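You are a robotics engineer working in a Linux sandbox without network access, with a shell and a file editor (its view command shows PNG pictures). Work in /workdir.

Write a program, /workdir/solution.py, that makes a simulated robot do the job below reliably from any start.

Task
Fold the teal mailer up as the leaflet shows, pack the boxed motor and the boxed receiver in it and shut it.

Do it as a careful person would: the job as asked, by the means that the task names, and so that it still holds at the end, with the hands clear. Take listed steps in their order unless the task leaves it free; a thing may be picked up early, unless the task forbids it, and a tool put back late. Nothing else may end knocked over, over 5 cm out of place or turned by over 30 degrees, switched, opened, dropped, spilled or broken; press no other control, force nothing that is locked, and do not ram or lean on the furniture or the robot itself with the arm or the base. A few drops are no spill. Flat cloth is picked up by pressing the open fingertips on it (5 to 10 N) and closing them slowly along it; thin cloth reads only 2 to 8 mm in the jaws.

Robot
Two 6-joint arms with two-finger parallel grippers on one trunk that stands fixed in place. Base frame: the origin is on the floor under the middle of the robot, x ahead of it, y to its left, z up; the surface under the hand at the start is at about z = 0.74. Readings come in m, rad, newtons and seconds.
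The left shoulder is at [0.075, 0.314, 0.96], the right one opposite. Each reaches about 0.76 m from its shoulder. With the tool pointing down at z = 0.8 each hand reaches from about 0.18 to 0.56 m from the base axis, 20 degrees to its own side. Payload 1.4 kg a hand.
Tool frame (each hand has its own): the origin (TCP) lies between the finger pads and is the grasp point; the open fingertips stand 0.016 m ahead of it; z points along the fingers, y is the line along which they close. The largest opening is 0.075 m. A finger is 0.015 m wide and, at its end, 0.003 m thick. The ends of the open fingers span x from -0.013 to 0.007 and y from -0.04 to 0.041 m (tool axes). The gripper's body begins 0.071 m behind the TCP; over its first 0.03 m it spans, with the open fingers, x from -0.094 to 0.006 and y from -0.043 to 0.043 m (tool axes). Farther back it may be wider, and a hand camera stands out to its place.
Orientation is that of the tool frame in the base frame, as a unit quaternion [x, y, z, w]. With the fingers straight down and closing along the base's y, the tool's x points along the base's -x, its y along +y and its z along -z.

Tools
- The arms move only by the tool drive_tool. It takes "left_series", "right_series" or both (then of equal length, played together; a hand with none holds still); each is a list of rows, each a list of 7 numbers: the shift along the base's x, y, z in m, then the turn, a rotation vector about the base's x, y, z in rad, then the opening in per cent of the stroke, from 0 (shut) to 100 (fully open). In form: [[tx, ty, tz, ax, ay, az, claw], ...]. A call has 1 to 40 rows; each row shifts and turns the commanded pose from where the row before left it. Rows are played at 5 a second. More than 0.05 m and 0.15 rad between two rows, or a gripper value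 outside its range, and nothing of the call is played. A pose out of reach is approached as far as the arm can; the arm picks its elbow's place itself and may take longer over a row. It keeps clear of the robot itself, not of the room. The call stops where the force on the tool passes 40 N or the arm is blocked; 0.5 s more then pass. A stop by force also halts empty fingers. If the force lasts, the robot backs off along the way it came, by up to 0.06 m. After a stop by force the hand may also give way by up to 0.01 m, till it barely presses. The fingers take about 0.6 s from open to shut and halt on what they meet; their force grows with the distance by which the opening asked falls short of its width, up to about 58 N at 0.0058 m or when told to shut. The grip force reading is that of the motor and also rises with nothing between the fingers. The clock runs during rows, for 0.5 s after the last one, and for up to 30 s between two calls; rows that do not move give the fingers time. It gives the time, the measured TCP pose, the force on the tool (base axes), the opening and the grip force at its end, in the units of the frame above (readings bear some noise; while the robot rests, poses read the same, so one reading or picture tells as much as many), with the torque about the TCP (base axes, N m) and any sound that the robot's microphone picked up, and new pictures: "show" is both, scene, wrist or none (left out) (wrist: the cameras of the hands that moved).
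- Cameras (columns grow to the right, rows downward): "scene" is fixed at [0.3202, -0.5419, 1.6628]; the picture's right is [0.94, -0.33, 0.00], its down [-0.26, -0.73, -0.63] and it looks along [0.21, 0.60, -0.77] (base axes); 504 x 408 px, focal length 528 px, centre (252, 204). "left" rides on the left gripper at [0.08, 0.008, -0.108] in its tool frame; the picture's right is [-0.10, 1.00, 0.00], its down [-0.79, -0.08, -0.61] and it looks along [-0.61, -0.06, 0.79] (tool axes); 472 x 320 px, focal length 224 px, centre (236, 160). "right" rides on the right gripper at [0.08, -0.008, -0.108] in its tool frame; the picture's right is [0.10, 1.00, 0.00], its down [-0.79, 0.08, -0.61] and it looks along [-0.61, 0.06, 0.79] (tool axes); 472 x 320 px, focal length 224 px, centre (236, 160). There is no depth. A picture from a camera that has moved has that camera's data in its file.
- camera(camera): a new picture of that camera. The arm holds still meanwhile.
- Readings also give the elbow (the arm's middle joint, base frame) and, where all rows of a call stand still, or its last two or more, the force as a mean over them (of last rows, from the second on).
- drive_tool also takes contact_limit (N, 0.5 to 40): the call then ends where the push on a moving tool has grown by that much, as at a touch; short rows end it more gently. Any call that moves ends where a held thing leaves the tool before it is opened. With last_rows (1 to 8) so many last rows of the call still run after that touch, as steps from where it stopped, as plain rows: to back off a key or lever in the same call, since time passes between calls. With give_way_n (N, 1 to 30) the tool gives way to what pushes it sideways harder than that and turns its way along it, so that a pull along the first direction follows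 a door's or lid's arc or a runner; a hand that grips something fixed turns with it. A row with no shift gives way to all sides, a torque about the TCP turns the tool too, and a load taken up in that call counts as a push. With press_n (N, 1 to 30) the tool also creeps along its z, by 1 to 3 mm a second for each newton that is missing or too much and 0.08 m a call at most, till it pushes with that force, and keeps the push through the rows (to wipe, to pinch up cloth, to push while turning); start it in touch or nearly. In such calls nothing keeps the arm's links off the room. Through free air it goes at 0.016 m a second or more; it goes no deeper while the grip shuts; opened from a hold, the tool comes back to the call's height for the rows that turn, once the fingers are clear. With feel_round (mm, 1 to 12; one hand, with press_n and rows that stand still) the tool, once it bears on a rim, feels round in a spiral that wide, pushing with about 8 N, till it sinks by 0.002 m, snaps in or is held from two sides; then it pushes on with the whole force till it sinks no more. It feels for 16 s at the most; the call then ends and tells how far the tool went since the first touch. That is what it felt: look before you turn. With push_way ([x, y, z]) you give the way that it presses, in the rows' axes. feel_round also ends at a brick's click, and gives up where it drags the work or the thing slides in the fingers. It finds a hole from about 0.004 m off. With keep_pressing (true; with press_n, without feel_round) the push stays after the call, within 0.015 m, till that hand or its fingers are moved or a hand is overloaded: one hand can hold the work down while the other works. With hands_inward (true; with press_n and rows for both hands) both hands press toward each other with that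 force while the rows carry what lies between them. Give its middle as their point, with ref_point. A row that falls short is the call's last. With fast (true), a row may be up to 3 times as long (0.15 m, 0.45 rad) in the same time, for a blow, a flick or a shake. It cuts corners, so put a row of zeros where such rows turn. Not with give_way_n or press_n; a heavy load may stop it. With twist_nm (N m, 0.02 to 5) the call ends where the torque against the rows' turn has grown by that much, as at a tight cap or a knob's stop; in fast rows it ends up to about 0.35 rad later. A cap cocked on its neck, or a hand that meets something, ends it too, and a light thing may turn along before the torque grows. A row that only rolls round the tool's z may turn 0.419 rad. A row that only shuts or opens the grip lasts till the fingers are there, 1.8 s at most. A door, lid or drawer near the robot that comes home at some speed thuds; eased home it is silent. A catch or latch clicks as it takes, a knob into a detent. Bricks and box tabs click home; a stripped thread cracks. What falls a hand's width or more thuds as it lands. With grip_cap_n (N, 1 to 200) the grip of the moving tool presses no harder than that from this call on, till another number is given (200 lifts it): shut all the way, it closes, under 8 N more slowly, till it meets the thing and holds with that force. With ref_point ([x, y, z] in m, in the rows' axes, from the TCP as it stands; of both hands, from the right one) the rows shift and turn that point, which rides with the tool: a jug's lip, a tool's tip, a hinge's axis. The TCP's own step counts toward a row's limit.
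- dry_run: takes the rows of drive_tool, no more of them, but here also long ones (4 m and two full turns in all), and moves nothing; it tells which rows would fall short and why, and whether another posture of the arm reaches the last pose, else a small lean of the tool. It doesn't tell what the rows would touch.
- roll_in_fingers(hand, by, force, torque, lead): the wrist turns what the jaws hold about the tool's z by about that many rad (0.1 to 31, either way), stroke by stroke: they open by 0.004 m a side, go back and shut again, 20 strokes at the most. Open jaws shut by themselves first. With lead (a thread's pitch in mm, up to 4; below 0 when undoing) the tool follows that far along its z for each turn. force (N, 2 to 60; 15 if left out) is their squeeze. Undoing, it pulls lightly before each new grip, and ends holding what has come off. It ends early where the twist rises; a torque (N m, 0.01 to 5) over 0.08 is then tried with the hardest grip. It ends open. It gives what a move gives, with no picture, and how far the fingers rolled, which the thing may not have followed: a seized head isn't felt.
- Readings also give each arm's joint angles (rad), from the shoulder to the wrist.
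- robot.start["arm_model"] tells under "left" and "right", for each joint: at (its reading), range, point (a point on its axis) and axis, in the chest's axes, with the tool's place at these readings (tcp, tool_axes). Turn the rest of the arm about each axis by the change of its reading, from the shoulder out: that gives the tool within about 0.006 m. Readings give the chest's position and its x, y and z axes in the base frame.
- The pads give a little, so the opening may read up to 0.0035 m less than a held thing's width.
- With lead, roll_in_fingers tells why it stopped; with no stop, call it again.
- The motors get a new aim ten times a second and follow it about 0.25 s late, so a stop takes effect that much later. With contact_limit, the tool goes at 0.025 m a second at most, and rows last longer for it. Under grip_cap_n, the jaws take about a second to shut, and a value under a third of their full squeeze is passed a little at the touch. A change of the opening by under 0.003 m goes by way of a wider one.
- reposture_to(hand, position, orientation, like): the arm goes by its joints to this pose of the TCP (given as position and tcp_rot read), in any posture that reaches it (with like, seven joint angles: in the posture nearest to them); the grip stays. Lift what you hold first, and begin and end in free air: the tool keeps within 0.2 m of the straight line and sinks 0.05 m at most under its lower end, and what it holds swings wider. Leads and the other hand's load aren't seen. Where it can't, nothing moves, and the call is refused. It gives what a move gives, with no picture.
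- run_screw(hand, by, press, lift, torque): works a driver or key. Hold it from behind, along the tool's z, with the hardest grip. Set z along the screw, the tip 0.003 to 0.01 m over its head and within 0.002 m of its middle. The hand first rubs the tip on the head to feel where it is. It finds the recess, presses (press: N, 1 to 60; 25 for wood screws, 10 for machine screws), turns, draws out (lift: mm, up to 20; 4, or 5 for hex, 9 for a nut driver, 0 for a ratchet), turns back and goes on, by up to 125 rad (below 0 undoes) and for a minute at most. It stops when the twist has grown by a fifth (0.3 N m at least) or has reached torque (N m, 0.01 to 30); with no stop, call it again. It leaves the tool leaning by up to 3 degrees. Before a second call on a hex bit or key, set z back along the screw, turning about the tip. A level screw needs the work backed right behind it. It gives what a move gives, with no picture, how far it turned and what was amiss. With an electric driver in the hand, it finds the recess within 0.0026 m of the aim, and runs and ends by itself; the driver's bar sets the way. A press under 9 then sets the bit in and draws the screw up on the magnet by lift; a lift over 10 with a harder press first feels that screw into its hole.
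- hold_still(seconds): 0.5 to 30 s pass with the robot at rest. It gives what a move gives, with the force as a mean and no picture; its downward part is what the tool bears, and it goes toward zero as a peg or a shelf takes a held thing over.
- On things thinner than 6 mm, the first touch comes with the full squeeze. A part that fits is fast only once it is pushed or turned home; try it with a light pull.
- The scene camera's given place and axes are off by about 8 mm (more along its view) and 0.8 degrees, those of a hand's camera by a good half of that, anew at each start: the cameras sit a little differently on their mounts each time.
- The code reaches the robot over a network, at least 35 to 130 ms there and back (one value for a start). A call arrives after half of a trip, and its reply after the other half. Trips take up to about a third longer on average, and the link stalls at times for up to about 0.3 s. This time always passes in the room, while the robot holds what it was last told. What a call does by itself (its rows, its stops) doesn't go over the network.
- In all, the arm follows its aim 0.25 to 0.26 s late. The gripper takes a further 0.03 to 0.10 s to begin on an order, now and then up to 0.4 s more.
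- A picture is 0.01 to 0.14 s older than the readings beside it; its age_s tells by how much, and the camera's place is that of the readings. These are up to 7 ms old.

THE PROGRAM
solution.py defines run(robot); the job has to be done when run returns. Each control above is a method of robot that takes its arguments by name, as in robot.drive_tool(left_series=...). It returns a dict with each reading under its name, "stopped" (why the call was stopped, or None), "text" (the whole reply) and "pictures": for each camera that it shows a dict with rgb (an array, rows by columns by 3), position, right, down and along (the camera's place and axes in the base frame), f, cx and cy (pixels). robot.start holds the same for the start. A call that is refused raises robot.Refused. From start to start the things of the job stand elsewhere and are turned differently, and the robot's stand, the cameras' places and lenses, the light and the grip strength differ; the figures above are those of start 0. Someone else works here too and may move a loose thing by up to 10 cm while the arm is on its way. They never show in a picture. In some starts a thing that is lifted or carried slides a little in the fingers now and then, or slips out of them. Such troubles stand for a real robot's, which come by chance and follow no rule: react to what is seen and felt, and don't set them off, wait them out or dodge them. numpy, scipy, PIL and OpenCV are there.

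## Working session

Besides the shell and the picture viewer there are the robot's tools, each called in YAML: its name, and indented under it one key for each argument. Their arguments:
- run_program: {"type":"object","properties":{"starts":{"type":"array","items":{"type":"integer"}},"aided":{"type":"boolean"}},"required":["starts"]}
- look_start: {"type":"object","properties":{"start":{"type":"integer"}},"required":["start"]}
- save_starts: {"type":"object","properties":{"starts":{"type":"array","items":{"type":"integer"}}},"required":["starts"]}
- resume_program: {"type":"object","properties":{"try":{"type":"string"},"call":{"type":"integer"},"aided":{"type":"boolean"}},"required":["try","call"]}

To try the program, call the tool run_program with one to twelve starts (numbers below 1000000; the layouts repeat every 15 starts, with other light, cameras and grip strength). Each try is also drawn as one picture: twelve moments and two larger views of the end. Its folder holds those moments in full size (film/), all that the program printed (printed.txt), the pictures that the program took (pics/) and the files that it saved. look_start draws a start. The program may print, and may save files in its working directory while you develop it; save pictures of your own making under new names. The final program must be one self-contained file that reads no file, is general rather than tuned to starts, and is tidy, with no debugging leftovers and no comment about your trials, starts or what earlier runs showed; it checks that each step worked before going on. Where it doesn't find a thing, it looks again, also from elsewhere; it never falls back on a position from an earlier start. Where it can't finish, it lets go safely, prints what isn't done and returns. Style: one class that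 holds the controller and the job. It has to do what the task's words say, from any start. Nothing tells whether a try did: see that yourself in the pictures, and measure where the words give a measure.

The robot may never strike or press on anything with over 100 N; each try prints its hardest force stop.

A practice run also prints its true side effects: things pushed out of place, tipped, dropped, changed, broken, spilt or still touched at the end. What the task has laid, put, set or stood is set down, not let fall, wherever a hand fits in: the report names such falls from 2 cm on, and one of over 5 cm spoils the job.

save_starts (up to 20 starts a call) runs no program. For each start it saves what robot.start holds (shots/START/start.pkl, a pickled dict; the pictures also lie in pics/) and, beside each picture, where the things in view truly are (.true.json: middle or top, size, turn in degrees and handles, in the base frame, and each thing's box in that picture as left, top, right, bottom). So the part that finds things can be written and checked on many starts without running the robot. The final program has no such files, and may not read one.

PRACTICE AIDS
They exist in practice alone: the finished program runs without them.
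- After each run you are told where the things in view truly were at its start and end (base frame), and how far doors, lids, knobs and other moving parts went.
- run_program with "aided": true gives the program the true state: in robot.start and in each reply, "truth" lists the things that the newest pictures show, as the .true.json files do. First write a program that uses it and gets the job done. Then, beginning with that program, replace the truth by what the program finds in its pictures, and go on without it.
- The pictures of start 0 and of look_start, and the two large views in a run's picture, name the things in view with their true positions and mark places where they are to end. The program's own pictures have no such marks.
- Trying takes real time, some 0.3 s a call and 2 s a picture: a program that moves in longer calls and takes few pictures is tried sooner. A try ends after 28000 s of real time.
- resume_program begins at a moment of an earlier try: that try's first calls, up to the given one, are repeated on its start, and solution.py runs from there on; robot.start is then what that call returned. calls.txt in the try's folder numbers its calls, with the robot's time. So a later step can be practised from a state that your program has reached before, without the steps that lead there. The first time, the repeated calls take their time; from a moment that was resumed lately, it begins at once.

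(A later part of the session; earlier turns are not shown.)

```bash
cd /workdir/src; cat 6_walls.py 7_sides.py
```

```text
    # ---- Front and back walls, and their ears ----

    def tipped(self, y, degrees):
        """The mailer's frame when it is tipped about a line on the table; above 0 its lid rises."""
        return self.mailer() @ hinge(X, Y * y, np.radians(degrees))

    def tip_up(self, side, x, degrees):
        """Tip the mailer's front up by pressing the leaning back wall down. Gives the way back."""
        def presser(share, gap=0):
            place = carry(self.lie(side, 'back', self.angle('back') - share * degrees), (x, 90, CARD + 3 + gap))
            return self.at(side, place, attitude(14, 45, 85))

        self.move({side: [presser(0, 40), presser(0, 8)]})
        self.move({side: [presser(share) for share in np.linspace(0, 1, 6)]}, 6)
        return [presser(.5), presser(0, 5), presser(0, 40)]

    def lift_back_ear(self):
        """Pry up the right ear of the back wall."""
        self.hold(LEFT, (10, 20, CARD), attitude(35, 70, 10), 16)
        self.pry(RIGHT, 'back ear', (119, 68, 0), X, attitude(8, 90, 0, -18), 48, 5 + (0, -1, 1)[self.tries % 3])
        self.note(RIGHT, 'back ear', 11)
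        self.move({RIGHT: [self.at(RIGHT, (160, 72, 45), attitude(48, 90, 0, 5), 24)]})
        self.look(RIGHT)
        self.let_go(LEFT, 30)

    def start_back_wall(self):
        """Take the raised ear between the fingers, and lift the back wall by it."""
        axes = attitude(48, 90, 0, 5)
        above = axes[:, 1] * np.sign(axes[2, 1]) * 13

        def scoop(x, z, push=0):
            return self.at(RIGHT, (x, 72, z) + above, axes, 24, -push * X)

        def grip(degrees, opening, back=0):
            self.expect('back', degrees, 5)
            place = carry(self.lie(RIGHT, 'back ear', 42), (97, 72, CARD / 2))
            tool = turn(X, degrees) @ axes
            return self.at(RIGHT, place - back * tool[:, 2], tool, opening)

        self.move({RIGHT: [self.at(RIGHT, (160, 72, 45), axes, 24)]})
        self.hold(LEFT, (-30, 15, CARD), attitude(48, 0, 90), 18)
        self.move({RIGHT: [scoop(140, 22), scoop(126, 4)]})
        self.move({RIGHT: [scoop(102, 3, 1.5)]}, 4)
        self.move({RIGHT: [grip(0, 10), grip(0, 0)]}, 3)
        self.move({RIGHT: [grip(degrees, 0) for degrees in (10, 20, 30, 40)]}, 5)
        self.move({RIGHT: [grip(20, 0), grip(20, 20), grip(20, 20, 45)]}, 6)
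        self.note(RIGHT, 'back ear', 21)
        self.expect('back', 15, 6)
        self.look(RIGHT)
        self.let_go(LEFT, 30)

    def raise_back_wall(self):
        def poker(degrees, force, gap=0):
            angles = [np.interp(degrees, (15, 60, 90, 120), column)
                      for column in zip((55, 70, 0), (55, 85, 0), (52, 95, 0), (50, 100, 15))]
            self.expect('back', degrees, 8)
            self.expect('lid', force * 7, 4)
            return self.against(RIGHT, 'tuck', (np.interp(degrees, (50, 100), (54, 40)), 198), attitude(*angles),
                                force * np.array([0, -.3, 1]), gap)

        start = self.angle('back')
        under = poker(start, 0, 5)
        self.hold(LEFT, (-30, 15, CARD), attitude(48, 0, 90), 18)
        self.move({RIGHT: [self.shifted(RIGHT, under, (80, -40, 60)), self.shifted(RIGHT, under, (30, -3, 12))]})
        self.move({RIGHT: [under]}, 6)
        self.move({RIGHT: [poker(degrees, 1.5) for degrees in np.linspace(start + 5, 112, 10)]}, 10)
        self.wait(.5 + 4 * self.tries)
        self.log('poked', self.peek(RIGHT))  #D
        self.move({RIGHT: [poker(*step) for step in [(100, 1.2), (85, .8), (70, .4), (60, 0)]]}, 15)
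        self.move({RIGHT: [self.shifted(RIGHT, poker(60, 0), (45, 0, 35)),
                           self.at(RIGHT, (150, 50, 200), attitude(40, 80, 10)),
                           self.at(RIGHT, (190, -20, 130), attitude(35, 70, 20))]})
        self.expect('back', 50, 10)
        self.expect('lid', 8, 5)
        self.let_go(LEFT, 40)
        self.move({LEFT: [self.at(LEFT, (60, 10, 110), attitude(25, 55, 60))]})
        self.look(RIGHT, LEFT)

    def raise_front_wall(self, most=112):
        rest, axes = self.angle('back'), attitude(90, 0, 90, -15)

        def grip(tip, slope, opening=0, back=0, down=0):
            return self.pinch(RIGHT, 'front', slope - tip, (35, -80), axes, opening, back,
                              origin=self.tipped(44.5, -tip), push=turn(X, tip) @ Z * -down)

        tip = rest - 3
        release = self.tip_up(LEFT, 50, tip)
        self.move({RIGHT: [grip(tip, tip, 50, 70)]})
        self.log('tipped', self.peek(RIGHT, 0))  #D
        self.move({RIGHT: [grip(tip, tip, 50), grip(tip, tip, 25), grip(tip, tip)]}, 8)
        self.require(self.arms[RIGHT].width > 1.2, 'the fingers missed the front wall')
        self.move({LEFT: release + [self.at(LEFT, (140, 40, 130), attitude(25, 70, 45))]}, 20)
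        self.log('pinched', self.arms[RIGHT].width, self.peek(LEFT))  #D
        self.move({RIGHT: [grip(tip * (1 - share), tip + (62 - tip) * min(1, 2 * share), down=3) for share in (.25, .5, .75, 1)]}, 8)
        self.log('down', self.peek(LEFT))  #D
        self.move({RIGHT: [grip(0, slope, down=6) for slope in np.linspace(70, most, 5)]}, 8)
        self.log('most', self.peek(LEFT))  #D
        self.move({RIGHT: [grip(0, 90, down=3), grip(0, 70, down=1), grip(0, 58), grip(0, 58, 30), grip(0, 58, 30, 60)]}, 12)
        self.expect('front', most / 2, 8)
        self.look(RIGHT, LEFT, shift=8)

    def crease_front_wall(self):
        """Fold the front wall as far as it goes and hold it there, so that it springs back to near upright."""
        def poker(degrees, force=0, gap=0):
            self.expect('front', degrees, 8)
            return self.against(RIGHT, 'front', (48, -88), attitude(32, 25, 75, -12), force * Z, gap)

        behind = poker(self.angle('front'), gap=6)
        self.move({LEFT: [self.at(LEFT, (75, 15, 100), attitude(35, 75, 45))]})
        self.hold(LEFT, (30, 25, CARD), attitude(35, 75, 45), 18)
        self.move({RIGHT: [self.shifted(RIGHT, behind, (15, -20, 40)), behind]}, 15)
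        self.move({RIGHT: [poker(degrees, 3) for degrees in range(75, 126, 12)] + [poker(132, 4), poker(141, 6 + 1.5 * self.tries)]}, 6)
        self.log('creased', self.peek(LEFT))  #D
        self.wait(12)
        self.move({RIGHT: [poker(degrees, (degrees - 80) / 25) for degrees in range(125, 79, -15)]
                   + [poker(76, gap=6), self.shifted(RIGHT, poker(76, gap=6), (15, -15, 50))]}, 10)
        self.expect('front', 83, 8)
        self.let_go(LEFT, 80)
        self.look(RIGHT, LEFT, shift=8)

    def fold_ear(self, side, wall):
        """Fold an ear nearly flat and hold it there, so that it springs back to square."""
        name, rest = wall + ' ear', self.angle(wall)
        point, first, last = {'front': ((108, -66), (40, 92, -25, -8), (40, 92, -25, -8)),
                              'back': ((109, 72), (55, 102, -5, -21), (55, 90, -15, -25))}[wall]
        start = self.angle((name, side))

        def poker(degrees, force=0, gap=0):
            self.note(side, name, degrees)
            self.expect(wall, rest + (wall == 'back') * force * 6 * np.cos(np.radians(degrees)), 3)
            axes = attitude(*np.add(first, np.clip(degrees / 45, 0, 1) * np.subtract(last, first)))
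            return self.against(side, name, point, axes, force * Z, gap)

        behind = poker(start, gap=5)
        self.move({side: [self.shifted(side, behind, (60, -10, 50)), self.shifted(side, behind, (32, 0, 6))]})
        self.move({side: [behind]}, 6)
        self.move({side: [poker(degrees, 1.8) for degrees in np.linspace(start + 8, 152, 12)]}, 6)
        self.wait(10)
        self.move({side: [poker(130, 1.1), poker(108, .5), poker(90), poker(82, gap=6)]}, 10)
        self.move({side: [self.shifted(side, poker(82, gap=6), (45, -5, 30))]})
        self.note(side, name, 88)
        self.look(side)

    def pin(self, side, tipped=0):
        """Hold the mailer's floor down for the other hand, after bringing it back from being tipped."""
        def finger(degrees, height, shift=(0, 0, 0), lean=.33, force=0):
            place = carry(np.linalg.inv(self.mailer()) @ self.tipped(44.5, -degrees), (20, 2, height))
            return self.at(side, place + shift, turn(X, -lean * degrees) @ attitude(14, 60, 0), push=-force * Z)

        self.move({side: [finger(tipped, 9, (12, .6 * tipped - 8, 75), 0), finger(tipped, 17)]})
        self.move({side: [finger(degrees, 8) for degrees in np.linspace(tipped, 0, 4)[:4 if tipped else 1]]
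                   + [finger(0, 4.5), finger(0, 4.5, force=16)]}, 6)

    def stand_by(self, side):
        self.move({side: [self.at(side, (190, -20, 130), attitude(30, 70, 20))]})

    def fold_ears(self, side):
        rest = self.angle('front')
        self.stand_by(side)
        self.hold_front_wall(-side)
        for wall in ('front', 'back'):
            if self.angle((wall + ' ear', side)) < 75:
                self.fold_ear(side, wall)
        self.release(-side, -44.5, 89 - rest)
        self.expect('front', rest, 5)
        self.inspect()

    def hold_front_wall(self, side, degrees=89):
        """Take the front wall between the fingers, stand it upright and press it down on the table."""
        def grip(degrees, opening=0, back=0, down=0):
            self.expect('front', degrees, 3)
            return self.pinch(side, 'front', degrees, (38, -80), attitude(90, 0, 90, -40), opening, back, push=-down * Z)

        rest = self.angle('front')
        self.move({side: [grip(rest, 30, 80), grip(rest, 30, 40)]})
        self.move({side: [grip(rest, 30), grip(rest, 12), grip(rest, 0), grip(rest, 0)]}, 10)
        self.move({side: [grip(degrees, down=3), grip(degrees, down=12)]}, 5)

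    # ---- Side walls ----

    def strip(self, side):
        return [self.angle((name, side)) for name in ('outer', 'top', 'inner')]

    def note_strip(self, side, *degrees):
        for name, value in zip(('outer', 'top', 'inner'), degrees):
            self.note(side, name, value, 8 if name == 'outer' else 4)

    def lift_strip(self, side):
        """Get the fingertips under a side strip while the mailer is tipped, and crease its outer wall."""
        def poker(degrees, force=0, gap=0):
            self.note_strip(side, degrees, force * 3, force * 2)
            return self.against(side, 'inner', (185, -8), attitude(50, 90, 0, -20), force * Z, gap)

        under = self.at(side, (187, -10, 9), attitude(50, 90, 0, -20))
        self.move({side: [self.shifted(side, under, (70, 0, 90)), self.shifted(side, under, (60, 0, 30))]})
        self.move({-side: [self.at(-side, (40, 50, 140), attitude(14, 45, 70))]})
        release = self.tip_up(-side, 28, self.angle('back') - 5)
        self.move({side: [self.shifted(side, under, (30, 0, 3)), under]}, 12)
        self.move({-side: release + [self.at(-side, (35, 65, 125), attitude(14, 60, 50))]}, 15)
        self.pin(-side, self.angle('back'))
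        self.move({side: [poker(degrees, 1.4) for degrees in range(20, 91, 10)]}, 8)
        self.log('raised', self.peek(-side))  #D
        self.move({side: [poker(70, .7), poker(48), poker(40, gap=10)]}, 14)
        self.move({side: [self.shifted(side, poker(40, gap=10), (45, 0, 15))]})
        self.note_strip(side, 41, 1, 1)
        self.look(side, -side, shift=8)
        self.let_go(-side, 110)
        self.inspect()

    def wrap_strip(self, side):
        """Lead the strip over the ears with one finger, then squeeze its tab into the slot."""
        def finger(angles, normal=0, push=(0, 0, 0), gap=0, opening=58):
            self.note_strip(side, *angles)
            opening = min(opening, .7 * sum(angles))
            panel = self.lie(side, 'inner')
            tilt = np.interp(sum(angles), (90, 135, 160, 195, 220, 240), (48, 50, 40, 31, 18, 4))
            axes = attitude(tilt, 90, 0, np.interp(sum(angles), (100, 200), (-20, -32)))
            place = carry(panel, (188, -8, -gap - self.ahead(axes, panel[:3, 2], 1)))
            return self.at(side, place + turn(Y, tilt) @ X * opening / 2, axes, opening, panel[:3, 2] * normal + push)

        def jaws(opening, height=21, outside=86, down=0):
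            return self.at(side, (outside - max(opening, 10) / 2, 2, height), attitude(-1, 90, 0, -32), opening, -down * Z)

        rest = self.strip(side)
        start = finger(rest, gap=5)
        self.move({side: [self.shifted(side, start, (35, 0, -5))]})
        self.move({side: [start]}, 10)
        for group in [[((60, 3, 2), 1), ((75, 4, 3), 1.3), ((89, 6, 5), 1.6), ((90, 16, 12), 2.6),
                       ((90, 35, 11), 2.2), ((90, 55, 9), 1.8, -.5 * X), ((90, 75, 10), 1.5, -X)],
                      [((89, 92, 18), 1.8, -X), ((88, 92, 40), 2), ((88, 90, 60), 2)]]:
            self.move({side: [finger(np.maximum(angles, rest), *step) for angles, *step in group]}, 5)
            self.log(group[-1][0], self.peek(-side))  #D
        self.move({side: [finger((88, 90, 60), 2, opening=opening) for opening in (50, 42, 36)]}, 5)
        self.move({side: [jaws(28), jaws(28), jaws(22), jaws(22), jaws(16), jaws(16)]}, 5)
        self.clicked = False
        for opening in (12.3, 11.4, 10.7, 10, 9.3, 8.5):
            self.move({side: [jaws(opening + 4, 27)] * 2 + [jaws(opening, 27)] * 2 + [jaws(opening, 23, down=3), jaws(opening, 17, down=4)]
                       + [jaws(opening + 4, 17, down=4)] * 4}, 3)
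            self.log(opening, self.peek(-side))  #D
            if self.clicked:
                break
        self.move({side: [jaws(30, outside=95)] * 3}, 5)
        self.log('open', self.peek(-side))  #D
        self.move({side: [jaws(30, 90, 95)]}, 12)
        self.note_strip(side, 89, 82, 97)

    def press_wall(self, side):
        """Press a side wall's top level, so that its tab goes home and its creases take a set."""
        def presser(height, force=0):
            return self.at(side, (77, 0, height + 3), attitude(0, 90, 0, -32), push=-force * Z)

        self.move({side: [presser(85), presser(85), presser(68)]}, 15)
        self.move({side: [presser(61), presser(61, 12)]}, 3)
        self.log('pressed', self.peek(-side))  #D
        self.wait(8)
        self.move({side: [presser(61), presser(90)]}, 8)
        self.note_strip(side, 89, 87, 92)

    def lean_lid(self, side):
        """Bend the lid back, out of the hands' way."""
        def finger(degrees, force=0, gap=0):
            self.expect('lid', degrees, 6)
            panel = self.lie(side, 'tuck')
            return self.at(side, carry(panel, (48, 203, CARD + 3 + gap)), attitude(48, 45, 40), push=-force * panel[:3, 2])

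        rest = self.angle('lid')
        self.move({side: [finger(rest, gap=45), finger(rest, gap=8)]})
        self.move({side: [finger(degrees, 1.3) for degrees in np.linspace(rest - 8, -42, 5)]}, 10)
        self.wait(6)
        self.move({side: [finger(-25, .5), finger(-10), finger(-10, gap=45)]}, 15)
        self.expect('lid', -20, 8)

    def hold_back_wall(self, side):
        """Take the back wall by an ear, stand it upright and press the ear down on the floor."""
        def grip(degrees, opening=0, back=0, down=0):
            self.expect('back', degrees, 3)
            return self.pinch(side, 'back ear', 90, (105, 73), axes, opening, back, push=-down * Z)

        rest = self.angle('back')
        self.expect('back', 90, 3)
        axes = self.lie(side, 'back ear', 90)[:3, :3].T @ attitude(2, 90, 0, -47)
        self.move({side: [grip(rest, 30, 90), grip(rest, 30, 45)]})
        self.move({side: [grip(rest, 30), grip(rest, 12), grip(rest, 0), grip(rest, 0)]}, 10)
        self.move({side: [grip(degrees, down=5) for degrees in np.linspace(rest, 91, 5)] + [grip(91, down=18)]}, 6)
        self.note(side, 'back ear', 90, 4)

    def clamp(self, side):
        """Hold the mailer by the top of a finished side wall."""
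        def jaws(height, opening, down=0):
            return self.at(side, (79.7, -6 - (height - 46) * 1.2, height), attitude(1.5, 90, 0, -52), opening, -down * Z)

        self.move({side: [jaws(100, 34), jaws(70, 34), jaws(46, 34)]}, 20)
        self.move({side: [jaws(46, 16), jaws(46, 4), jaws(46, 4), jaws(46, 4, 8)]})

    def release(self, side, crease=0, degrees=0):
        """Let go of a wall, after easing it back about its crease so that it does not snap."""
        arm, origin = self.arms[side], self.mailer()
        pose = origin @ hinge(X, Y * crease, np.radians(degrees)) @ np.linalg.inv(origin) @ self.true_pose(arm, arm.joints)
        self.move({side: [SimpleNamespace(pose=pose, opening=arm.opening, push=-down * Z) for down in (3, 1)]}, 3)
        self.move({side: [self.here(side, opening=opening) for opening in (8, 8, 12, 12, 18, 18)]})
        self.move({side: [self.here(side, 40 * Z - 35 * pose[:3, 2])]}, 15)

    def carry_mailer(self, side, target):
        """Slide the held mailer until it lies square at the target."""
        arm, start, end = self.arms[side], self.mailer(), self.square_frame(target)
        held = np.linalg.inv(start) @ self.true_pose(arm, arm.joints)
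        self.move({side: [SimpleNamespace(pose=origin @ held, opening=arm.opening, push=-Z) for origin in (start, end)]}, 6)
        self.state[:3] = *target, -np.pi / 2
```

```bash
cd /workdir/src; cat 8_lid.py 8_run.py 9_tail.py dev.py
```

```text
    # ---- Lid ----

    def fold_wing(self, side):
        """Fold a wing nearly flat and hold it there, until it springs back no farther than square."""
        def poker(degrees, force=0, gap=0):
            self.note(side, 'wing', degrees)
            self.expect('lid', lid + force * 3 * np.cos(np.radians(degrees)), 3)
            return self.against(side, 'wing', (109, 153), attitude(55, 85, 0, -20), force * Z, gap)

        for deeper in (3, 1.5, 5, 9):
            start, lid = self.angle(('wing', side)), self.angle('lid')
            behind = poker(start, gap=6)
            self.move({side: [self.shifted(side, behind, (50, -10, 35)), self.shifted(side, behind, (30, 0, 6))]})
            self.move({side: [behind]}, 6)
            self.move({side: [poker(degrees, 1.6, -deeper * degrees / 158) for degrees in np.linspace(start + 8, 158, 12)]}, 6)
            self.log('wing', deeper, self.peek(side, -side))  #D
            self.wait(10)
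            self.move({side: [poker(135, 1), poker(112, .5), poker(92), poker(80, gap=8)]}, 10)
            self.move({side: [self.shifted(side, poker(80, gap=8), (45, -5, 30))]})
            self.note(side, 'wing', 88)
            self.look(side)
            if self.angle(('wing', side)) > 87:
                return

    def closing(self):
        """How many degrees forward of upright the lid stands."""
        return self.angle('lid') + self.angle('back') - 90

    def set_lid(self, closing, tuck):
        """Expect the lid this many degrees forward of upright, and the tuck flap at its angle."""
        self.expect('lid', closing + 90 - self.angle('back'), 6)
        self.expect('tuck', tuck, 8)

    def fold_tuck(self, side):
        """Crease the tuck flap while the other hand holds the front wall, then bring the lid forward by it."""
        def about(opening, x=48, y=214):
            return self.at(side, carry(self.lie(side, 'tuck'), (x, y, CARD / 2)), attitude(4, 0, 90, -34), opening)

        def grip(closing, tuck, opening=0, back=0, down=7):
            self.set_lid(closing, tuck)
            return self.pinch(side, 'tuck', tuck, (48, 214), attitude(-90, 0, 90, -34), opening, back, push=-down * Z)

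        self.move({side: [about(50, 150, 220), about(50, 95, 225)]})
        self.move({side: [about(opening) for opening in (50, 25, 25, 14, 14, 0, 0, 0)]}, 8)
        self.log('tuck pinched', self.arms[side].width, self.peek(-side))  #D
        self.move({side: [grip(-20, degrees, down=3) for degrees in (27, 40, 52, 65)]}, 6)
        self.release(-side)
        self.stand_by(-side)
        self.move({side: [grip(-20, 65, down=5), grip(-20, 86, down=5)]}, 6)
        self.log('tuck most', self.peek(-side))  #D
        self.wait(6)
        self.move({side: [grip(-5, 66), grip(10, 53), grip(24, 43, down=5)]}, 6)
        self.wait(8)
        self.move({side: [grip(14, 48, down=2), grip(8, 50, down=0), grip(8, 50, 12, down=0), grip(8, 50, 30, down=0)]}, 6)
        self.move({side: [grip(8, 50, 30, 50, 0)]}, 15)

    def back_up(self, side):
        """Stand the fingers behind the back wall, so that the mailer cannot slide away."""
        stop = self.against(side, 'back', (0, 86), attitude(54, 90, 0), gap=-3)
        self.move({side: [self.shifted(side, stop, (130, 0, 70)), self.shifted(side, stop, (70, 30, 45)),
                          self.shifted(side, stop, (0, 18, 0))]})
        self.move({side: [stop]}, 4)
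        return [self.shifted(side, stop, (0, 18, 0)), self.shifted(side, stop, (110, 20, 70))]

    def close_lid(self, side):
        """Lead the tuck flap into the box with one finger, and press the lid down with the other."""
        def on_tuck(closing, tuck, tilt, force=0, lift=0):
            self.set_lid(closing, tuck)
            axes, flap = attitude(tilt, 0, 90, -33), self.lie(side, 'tuck')
            front = carry(flap, (0, 227, -self.ahead(axes, flap[:3, 2], 1)))
            return self.at(side, front + turn(X, tilt) @ Y * 24.7 + lift * Z, axes, 47, force * (flap[:3, 2] - .3 * Z))

        def on_lid(closing, tilt, opening, down):
            self.set_lid(closing, 80)
            axes, lid = attitude(tilt, 0, 90, -33), self.lie(side, 'lid')
            behind = carry(lid, (0, 152, -self.ahead(axes, lid[:3, 2], 1)))
            return self.at(side, behind - turn(X, tilt) @ Y * (opening / 2 + 1.25), axes, opening, -down * Z)

        start = self.closing(), self.angle('tuck')
        self.move({side: [self.shifted(side, on_tuck(*start, 14), (40, 0, 40)), on_tuck(*start, 14, lift=12)]}, 25)
        self.move({side: [on_tuck(*start, 14, .3), on_tuck(max(30, start[0] + 8), 66, 14, 1.2)]}, 5)
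        self.log('A', self.peek(side))  #D
        self.move({side: [on_tuck(42, 82, 16, 1.8), on_tuck(50, 97, 19, 2.4)]}, 5)
        self.log('B', self.peek(side))  #D
        self.move({side: [on_tuck(58, 97, 20, 2.5), on_tuck(67, 93, 20, 2.5)]}, 4)
        self.log('C', self.peek(side))  #D
        self.move({side: [on_lid(71, 17, 47, 5)]}, 3)
        self.log('D', self.peek(side))  #D
        self.move({side: [on_lid(74, 13, 56, 6), on_lid(76, 8, 62, 7)]}, 3)
        self.steer(side, [on_lid(closing, 3, 66, 8) for closing in (82, 88, 92)], 4)
        self.log('E', self.peek(side))  #D
        self.wait(10)
        self.move({side: [self.here(side), self.here(side, 25 * Z)]}, 6)
        self.log('F', self.peek(side))  #D
        self.move({side: [self.here(side, 90 * Z)]})

    def square_up(self):
        """Squeeze the front and back walls upright; their ears stick in the side walls and keep them so."""
        def pads(front, back, force=0, gap=0):
            self.expect('front', front, 3)
            self.expect('back', back, 3)
            return {RIGHT: self.against(RIGHT, 'front', (-20, -90), attitude(50, 25, 75, -12), force * Z, gap),
                    LEFT: self.against(LEFT, 'back', (17, 94), attitude(50, 90, 0, 5), force * Z, gap)}

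        def go(pace, *steps):
            self.move({side: [step[side] for step in steps] for side in HANDS}, pace)

        front, back, lid = (self.angle(name) for name in ('front', 'back', 'lid'))
        near = pads(front, back, gap=12)
        above = {RIGHT: self.shifted(RIGHT, near[RIGHT], (30, 5, 60)), LEFT: self.shifted(LEFT, near[LEFT], (60, 5, 70))}
        go(35, above, near)
        go(3, pads(front, back, gap=4), pads(front, back, .5), pads(92, 92, 6.5))
        self.log('squeezed', self.peek(RIGHT, LEFT))  #D
        self.wait(15)
        go(3, pads(90, 90, 3), pads(90, 90), pads(90, 88, gap=18))
        go(35, above)
        self.set_lid(90, 85)
        self.inspect()

    # ---- The job ----

    @staticmethod
    def require(condition, trouble):
        if not condition:
            raise Failed(trouble)

    def inspect(self, shift=8):
        """Look at the mailer with both hands, from higher up if that does not show it."""
        for number, (place, angles) in enumerate(INSPECTIONS):
            self.travel({side: [self.at(side, place, attitude(*angles))] for side in HANDS})
            with suppress(Failed):
                if self.look(RIGHT, LEFT, *[0][:number], shift=shift * (1 + number)):
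                    return
            self.loosen()
        raise Failed('the mailer is not as it should be')

    def loosen(self):
        """Allow for creases that do not stand where they were left."""
        for panel in PANELS[1:]:
            self.expect(panel, self.angle(panel), 8 if abs(self.angle(panel)) > 5 else 2)

    def retreat(self):
        """Let go gently with both hands and draw them back."""
        for side, arm in self.arms.items():
            opening = min(STROKE, arm.width + 14) if arm.opening < arm.width - 1.2 else arm.opening
            for shift in (0 * Z, 0 * Z, 20 * Z - 35 * arm.goal[:3, 2], max(0, TABLE + 80 - arm.goal[2, 3]) * Z):
                with suppress(Failed):
                    self.move({side: [self.here(side, shift, opening)] * 2}, 12, grip_cap_n=200)
        for side in HANDS:
            self.resume_aim(side)

    def recover(self):
        """After a mishap: get clear, see how the mailer is, and right it if it has tipped onto its back."""
        self.retreat()
        self.loosen()
        try:
            self.inspect()
        except Failed:
            if not 30 < self.angle('back') < 65:
                raise
            self.pin(LEFT, self.angle('back'))
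            self.let_go(LEFT, 110)
            self.inspect()

    def achieve(self, aim, step, margin, slack=0, tries=4):
        """Repeat a step until its margin is above 0; at the last try, above minus `slack`."""
        for self.tries in range(tries):
            if margin() > 0:
                break
            try:
                step()
            except Failed as trouble:
                print(f'{aim}: {trouble}')
                self.log('TROUBLE', aim, trouble, getattr(MailerJob, 'unreach', '') if 'reach' in str(trouble) else '')  #D
                self.recover()
            self.log('TRY', aim, self.tries, 'margin %.1f' % margin())  #D
        self.require(margin() > -slack, aim)

    def beyond(self, degrees, *panels):
        """The margin by which some creases all stand beyond an angle."""
        return lambda: min(map(self.angle, panels)) - degrees

    def lay_out(self):
        self.find_blank()
        self.calibrate(FIRST_VIEWS)
        views = self.survey(1)
        self.find_blank(views)
        self.map_mat(views + self.survey(2))
        for name in BOXES:
            self.find_box(name, views)
        self.clear_mat()
        self.mark('cleared')  #D
        self.find_blank()
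        self.achieve('lay the blank square', self.slide_blank, self.squareness, 10, 12)
        self.calibrate(CLOSE_VIEWS)

    def begin_back_wall(self):
        if self.squareness() < -15:
            self.slide_blank()
        elif self.angle(('back ear', RIGHT)) < 8:
            self.lift_back_ear()
        else:
            self.start_back_wall()

    def raise_walls(self):
        self.achieve('lift the back wall', self.begin_back_wall, self.beyond(9, 'back'), tries=10)
        self.achieve('raise the back wall', self.raise_back_wall, self.beyond(44, 'back'), 5)
        self.mark('back')  #D
        self.achieve('raise the front wall', self.raise_front_wall, self.beyond(35, 'front'))
        self.achieve('stand the front wall upright', self.crease_front_wall, self.beyond(81, 'front'), 6, 3)

    def fold_all_ears(self):
        for side, name in HANDS.items():
            self.achieve(f'fold the {name} ears in', partial(self.fold_ears, side),
                         self.beyond(75, ('front ear', side), ('back ear', side)), 15, 3)

    def lift_strips(self):
        for side, name in HANDS.items():
            self.achieve(f'raise the {name} wall', partial(self.lift_strip, side), self.beyond(25, ('outer', side)))

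    def close_wall(self, side):
        """Fold a side strip over the ears and into its slot, while the other hand holds the mailer."""
        self.stand_by(side)
        if side == RIGHT:
            self.hold_back_wall(LEFT)
        else:
            self.clamp(RIGHT)
        self.look(side, shift=6)
        if self.angle('lid') > -10:
            self.lean_lid(side)
            self.stand_by(side)
            self.look(side)
        self.wrap_strip(side)
        self.look(side)
        if sum(self.strip(side)) > 235:
            self.press_wall(side)
        if self.clicked:
            self.latched.add(side)
        self.stand_by(side)
        if side == RIGHT:
            self.release(LEFT, 44.5, -10)
            self.expect('back', 79, 5)
        else:
            self.carry_mailer(RIGHT, (410, 0))
            self.release(RIGHT)
        self.inspect()

    def close_walls(self):
        for side, name in HANDS.items():
            self.achieve(f'lock the {name} wall', partial(self.close_wall, side),
                         lambda: sum(self.strip(side)) - 240 - 100 * (side not in self.latched), tries=3)
            self.mark(name)  #D

    def pack(self):
        slot = LEFT if self.boxes['motor'][1] > self.boxes['receiver'][1] else RIGHT
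        self.pack_box('motor', slot)
        self.inspect()
        self.pack_box('receiver', -slot)
        self.inspect()

    def with_front_held(self, step, side):
        """Do a step with one hand while the other holds the front wall."""
        self.hold_front_wall(-side, self.angle('front'))
        self.look(side)
        step(side)
        if self.arms[-side].force.any():
            self.stand_by(side)
            self.release(-side)
        self.inspect()

    def fold_flaps(self):
        for side, name in HANDS.items():
            self.achieve(f'fold the {name} wing in', partial(self.with_front_held, self.fold_wing, side),
                         self.beyond(86, ('wing', side)), 6, 2)
        self.mark('wings')  #D
        self.achieve('fold the tuck flap', partial(self.with_front_held, self.fold_tuck, LEFT), self.beyond(35, 'tuck'), tries=2)

    def shut_lid(self):
        back = self.back_up(LEFT)
        self.look(RIGHT, shift=3)
        self.close_lid(RIGHT)
        self.move({LEFT: back})
        self.inspect()

    def shut(self):
        self.achieve('shut the lid', self.shut_lid, lambda: self.closing() - 76, tries=3)

    def finish(self):
        self.achieve('square the walls', self.square_up, self.beyond(85, 'front', 'back'), 10, 3)

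    def run(self, first=0):
        steps = [self.lay_out, self.raise_walls, self.fold_all_ears, self.lift_strips, self.close_walls,
                 self.pack, self.fold_flaps, self.shut, self.finish]
        for number, step in list(enumerate(steps))[first:]:
            try:
                step()
            except Failed as reason:
                print('Not done:', reason)
                self.log('FAILED', step.__name__, reason, getattr(MailerJob, 'unreach', '') if 'reach' in str(reason) else '')  #D
                self.retreat()
                break
            self.mark(f's{number + 1}')  #D
        self.log('END', self.peek(RIGHT, LEFT, 0))  #D

def run(robot):
    MailerJob(robot).run()
    # ---- development ----
    calls = 0
    clicked = False
    tries = 0
    latched = set()
    verbose = False
    truth = {}
    out = None

    def log(self, *a):
        if MailerJob.out is None:
            MailerJob.out = open('log.txt', 'w')
        f = lambda v: np.array2string(v, precision=1, suppress_small=True, max_line_width=200) if isinstance(v, np.ndarray) else (f'{v:.2f}' if isinstance(v, float) else str(v))
        print(self.calls, *map(f, a), file=MailerJob.out, flush=True)

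    def keep_truth(self, reply):
        for t in reply.get('truth') or []:
            self.truth[t['name']] = dict(t, call=self.calls)

    def true_angles(self, since):
        out = {}
        for p in PANELS[1:]:
            n = p if isinstance(p, str) else HANDS[p[1]] + ' ' + p[0]
            n = n.replace('wing', 'lid wing').replace('top', 'wall top').replace('outer', 'outer wall').replace('inner', 'inner wall')
            n = {'front': 'front wall', 'back': 'back wall', 'tuck': 'tuck flap'}.get(n, n)
            t = self.truth.get('teal mailer ' + n)
            if t and t['call'] > since:
                out[p] = t['now']
        return out

    @staticmethod
    def short(p):
        return p if isinstance(p, str) else 'RL'[p[1] < 0] + ''.join(w[0] for w in p[0].split())

    def trace(self, paths):
        M = self.mailer()
        for side in paths if self.verbose or self.reading['stopped'] or 'heard' in self.reading['text'] or 'approached' in self.reading['text'] else ():
            arm = self.arms[side]
            mirror = np.array([side, 1, 1])
            err = (self.true_pose(arm, arm.joints)[:3, 3] - arm.goal[:3, 3]) @ M[:3, :3] * mirror
            ex = [l[:260].replace("out of reach, approached as far as the arm can","OOR") for l in self.reading['text'].split('\n') if not l.startswith(('left_', 'right_', 'left joints', 'right joints', 'time_s', 'chest', 'stops so far'))]
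            self.log(' ', arm.name[0], self.tip(side), 'e', err, 'F', self.felt(side) @ M[:3, :3] * mirror, 'w%.0f' % arm.width, *ex, *(['GAP %.0f' % self.gap()] if self.gap() < 35 else []))

    def mark(self, name):
        import pickle
        d = {k: v for k, v in vars(self).items() if k not in ('robot', 'reading', 'panel_map', 'edge_points', 'edge_normals', 'edge_owners', 'edge_is_cut')}
        pickle.dump(d, open(f'mark_{name}.pkl', 'wb'))
        self.log('MARK', name, 't=%.0f' % self.reading['time_s'])

    def overlay(self, view, state, name):
        im = cv2.resize(np.uint8(255 * (view.rgb / 255) ** .8), None, fx=2, fy=2, interpolation=cv2.INTER_CUBIC)
        if hasattr(view, 'hits') and len(view.hits) == len(view.edges.points):
            for p, h in zip(self.visible_edges(view, state).pixels if 0 else view.edges.pixels, view.hits):
                cv2.circle(im, tuple(np.int32((p * 2 + .5) * 8)), 8, (255, 255, 0) if h else (255, 0, 0), -1, shift=3)
        cv2.drawContours(im, cv2.findContours(cv2.resize(view.hidden, None, fx=2, fy=2), cv2.RETR_LIST, cv2.CHAIN_APPROX_SIMPLE)[0], -1, (120, 120, 255))
        cv2.imwrite(name, im[..., ::-1])

    def save_look(self, views, spread, true):
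        import pickle
        vs = [dict(vars(v), rgb=np.uint8(v.rgb), teal=None, tint=None, evidence=None) for v in views]
        pickle.dump((vs, self.state.copy(), spread, true), open(f'look_{self.calls:03d}.pkl', 'wb'))

    def report(self, views, fit, true):
        d = (fit.state[:2] - self.state[:2])
        a = np.degrees(fit.state[3:]); sd = np.degrees(np.sqrt(np.diag(fit.spread)[3:]))
        txt = ' '.join(f"{self.short(p)}={v:.0f}" + (f"~{s:.0f}" if s > 2.5 else '') + (f"({true[p]:.0f})" if p in true else '') for p, v, s in zip(PANELS[1:], a, sd) if abs(v) > 2.5 or abs(true.get(p, 0)) > 1.5)
        self.log('LOOK', [v.side for v in views], '%.2f/%d' % (fit.share, fit.sought.sum()), fit.state[:2], '%.1f' % wrap(np.degrees(fit.state[2])), 'd', d, txt)
        for v in views:
            self.overlay(v, fit.state, f'v{self.calls:03d}_{HANDS.get(v.side, "scene")[0]}.jpg')

    def log_box(self, name, views, score, place):
        t = self.truth.get('boxed ' + name)
        if place is None:
            return self.log('BOX', name, 'none')
        self.log('BOX', name, [v.side for v in views], '%.2f' % score, place[:2], '%.0f' % np.degrees(place[2]), *([
            'err', place[:2] - np.array(t['centre'][:2]) * 1e3, '%.0f' % wrap(np.degrees(place[2]) - t['yaw'], 90 if name == 'motor' else 180),
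            'z', t['foot_top_z'], 'OLD' * (t['call'] < self.calls - 2)] if t else []))

    def peek(self, *sides):
        since = self.calls
        for side in sides:
            self.calls += 1
            self.keep_truth(self.robot.camera(camera=HANDS.get(side, 'scene')))
        t = self.truth.get('teal mailer', {})
        return ' '.join([str(t.get('centre')), str(t.get('yaw'))] + [f'{self.short(p)}={a:.1f}' for p, a in self.true_angles(since).items() if abs(a) > .45])

    _clouds = {}

    def cloud(self, w):
        from scipy.spatial import ConvexHull
        w = int(round(w / 5) * 5)
        if w not in self._clouds:
            P = []
            for piece in self.hand_shape(w):
                for t in piece[ConvexHull(piece).simplices].astype(float):
                    n = int(max(np.linalg.norm(t[0] - t[1]), np.linalg.norm(t[0] - t[2]), np.linalg.norm(t[1] - t[2])) / 9) + 1
                    P += [t[0] + (t[1] - t[0]) * i / n + (t[2] - t[0]) * j / n for i in range(n + 1) for j in range(n + 1 - i)]
            P = np.array(P)
            self._clouds[w] = P[np.unique(np.round(P / 8), axis=0, return_index=True)[1]]
        return self._clouds[w]

    def body(self, arm, joints):
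        pose, p, ax = self.chain(arm, joints)
        links = np.vstack([np.linspace(a, b, 14) for a, b in [(p[2], p[3]), (p[3], p[4]), (p[4], p[5]), (p[4] - 30 * ax[4], p[4] + 30 * ax[4])]])
        return carry(pose, self.cloud(arm.width)), links

    def gap(self, joints=None):
        from scipy.spatial import cKDTree
        if joints is None:
            shift = lambda arm: self.true_pose(arm, arm.joints) @ np.linalg.inv(self.chain(arm, arm.joints)[0])
            a, b = [[carry(shift(arm), q) for q in self.body(arm, arm.joints)] for arm in self.arms.values()]
        else:
            a, b = [self.body(arm, q) for arm, q in zip(self.arms.values(), joints)]
        return min(cKDTree(a[i]).query(b[k], distance_upper_bound=160)[0].min() - 36 * (i + k) for i in (0, 1) for k in (0, 1))
```

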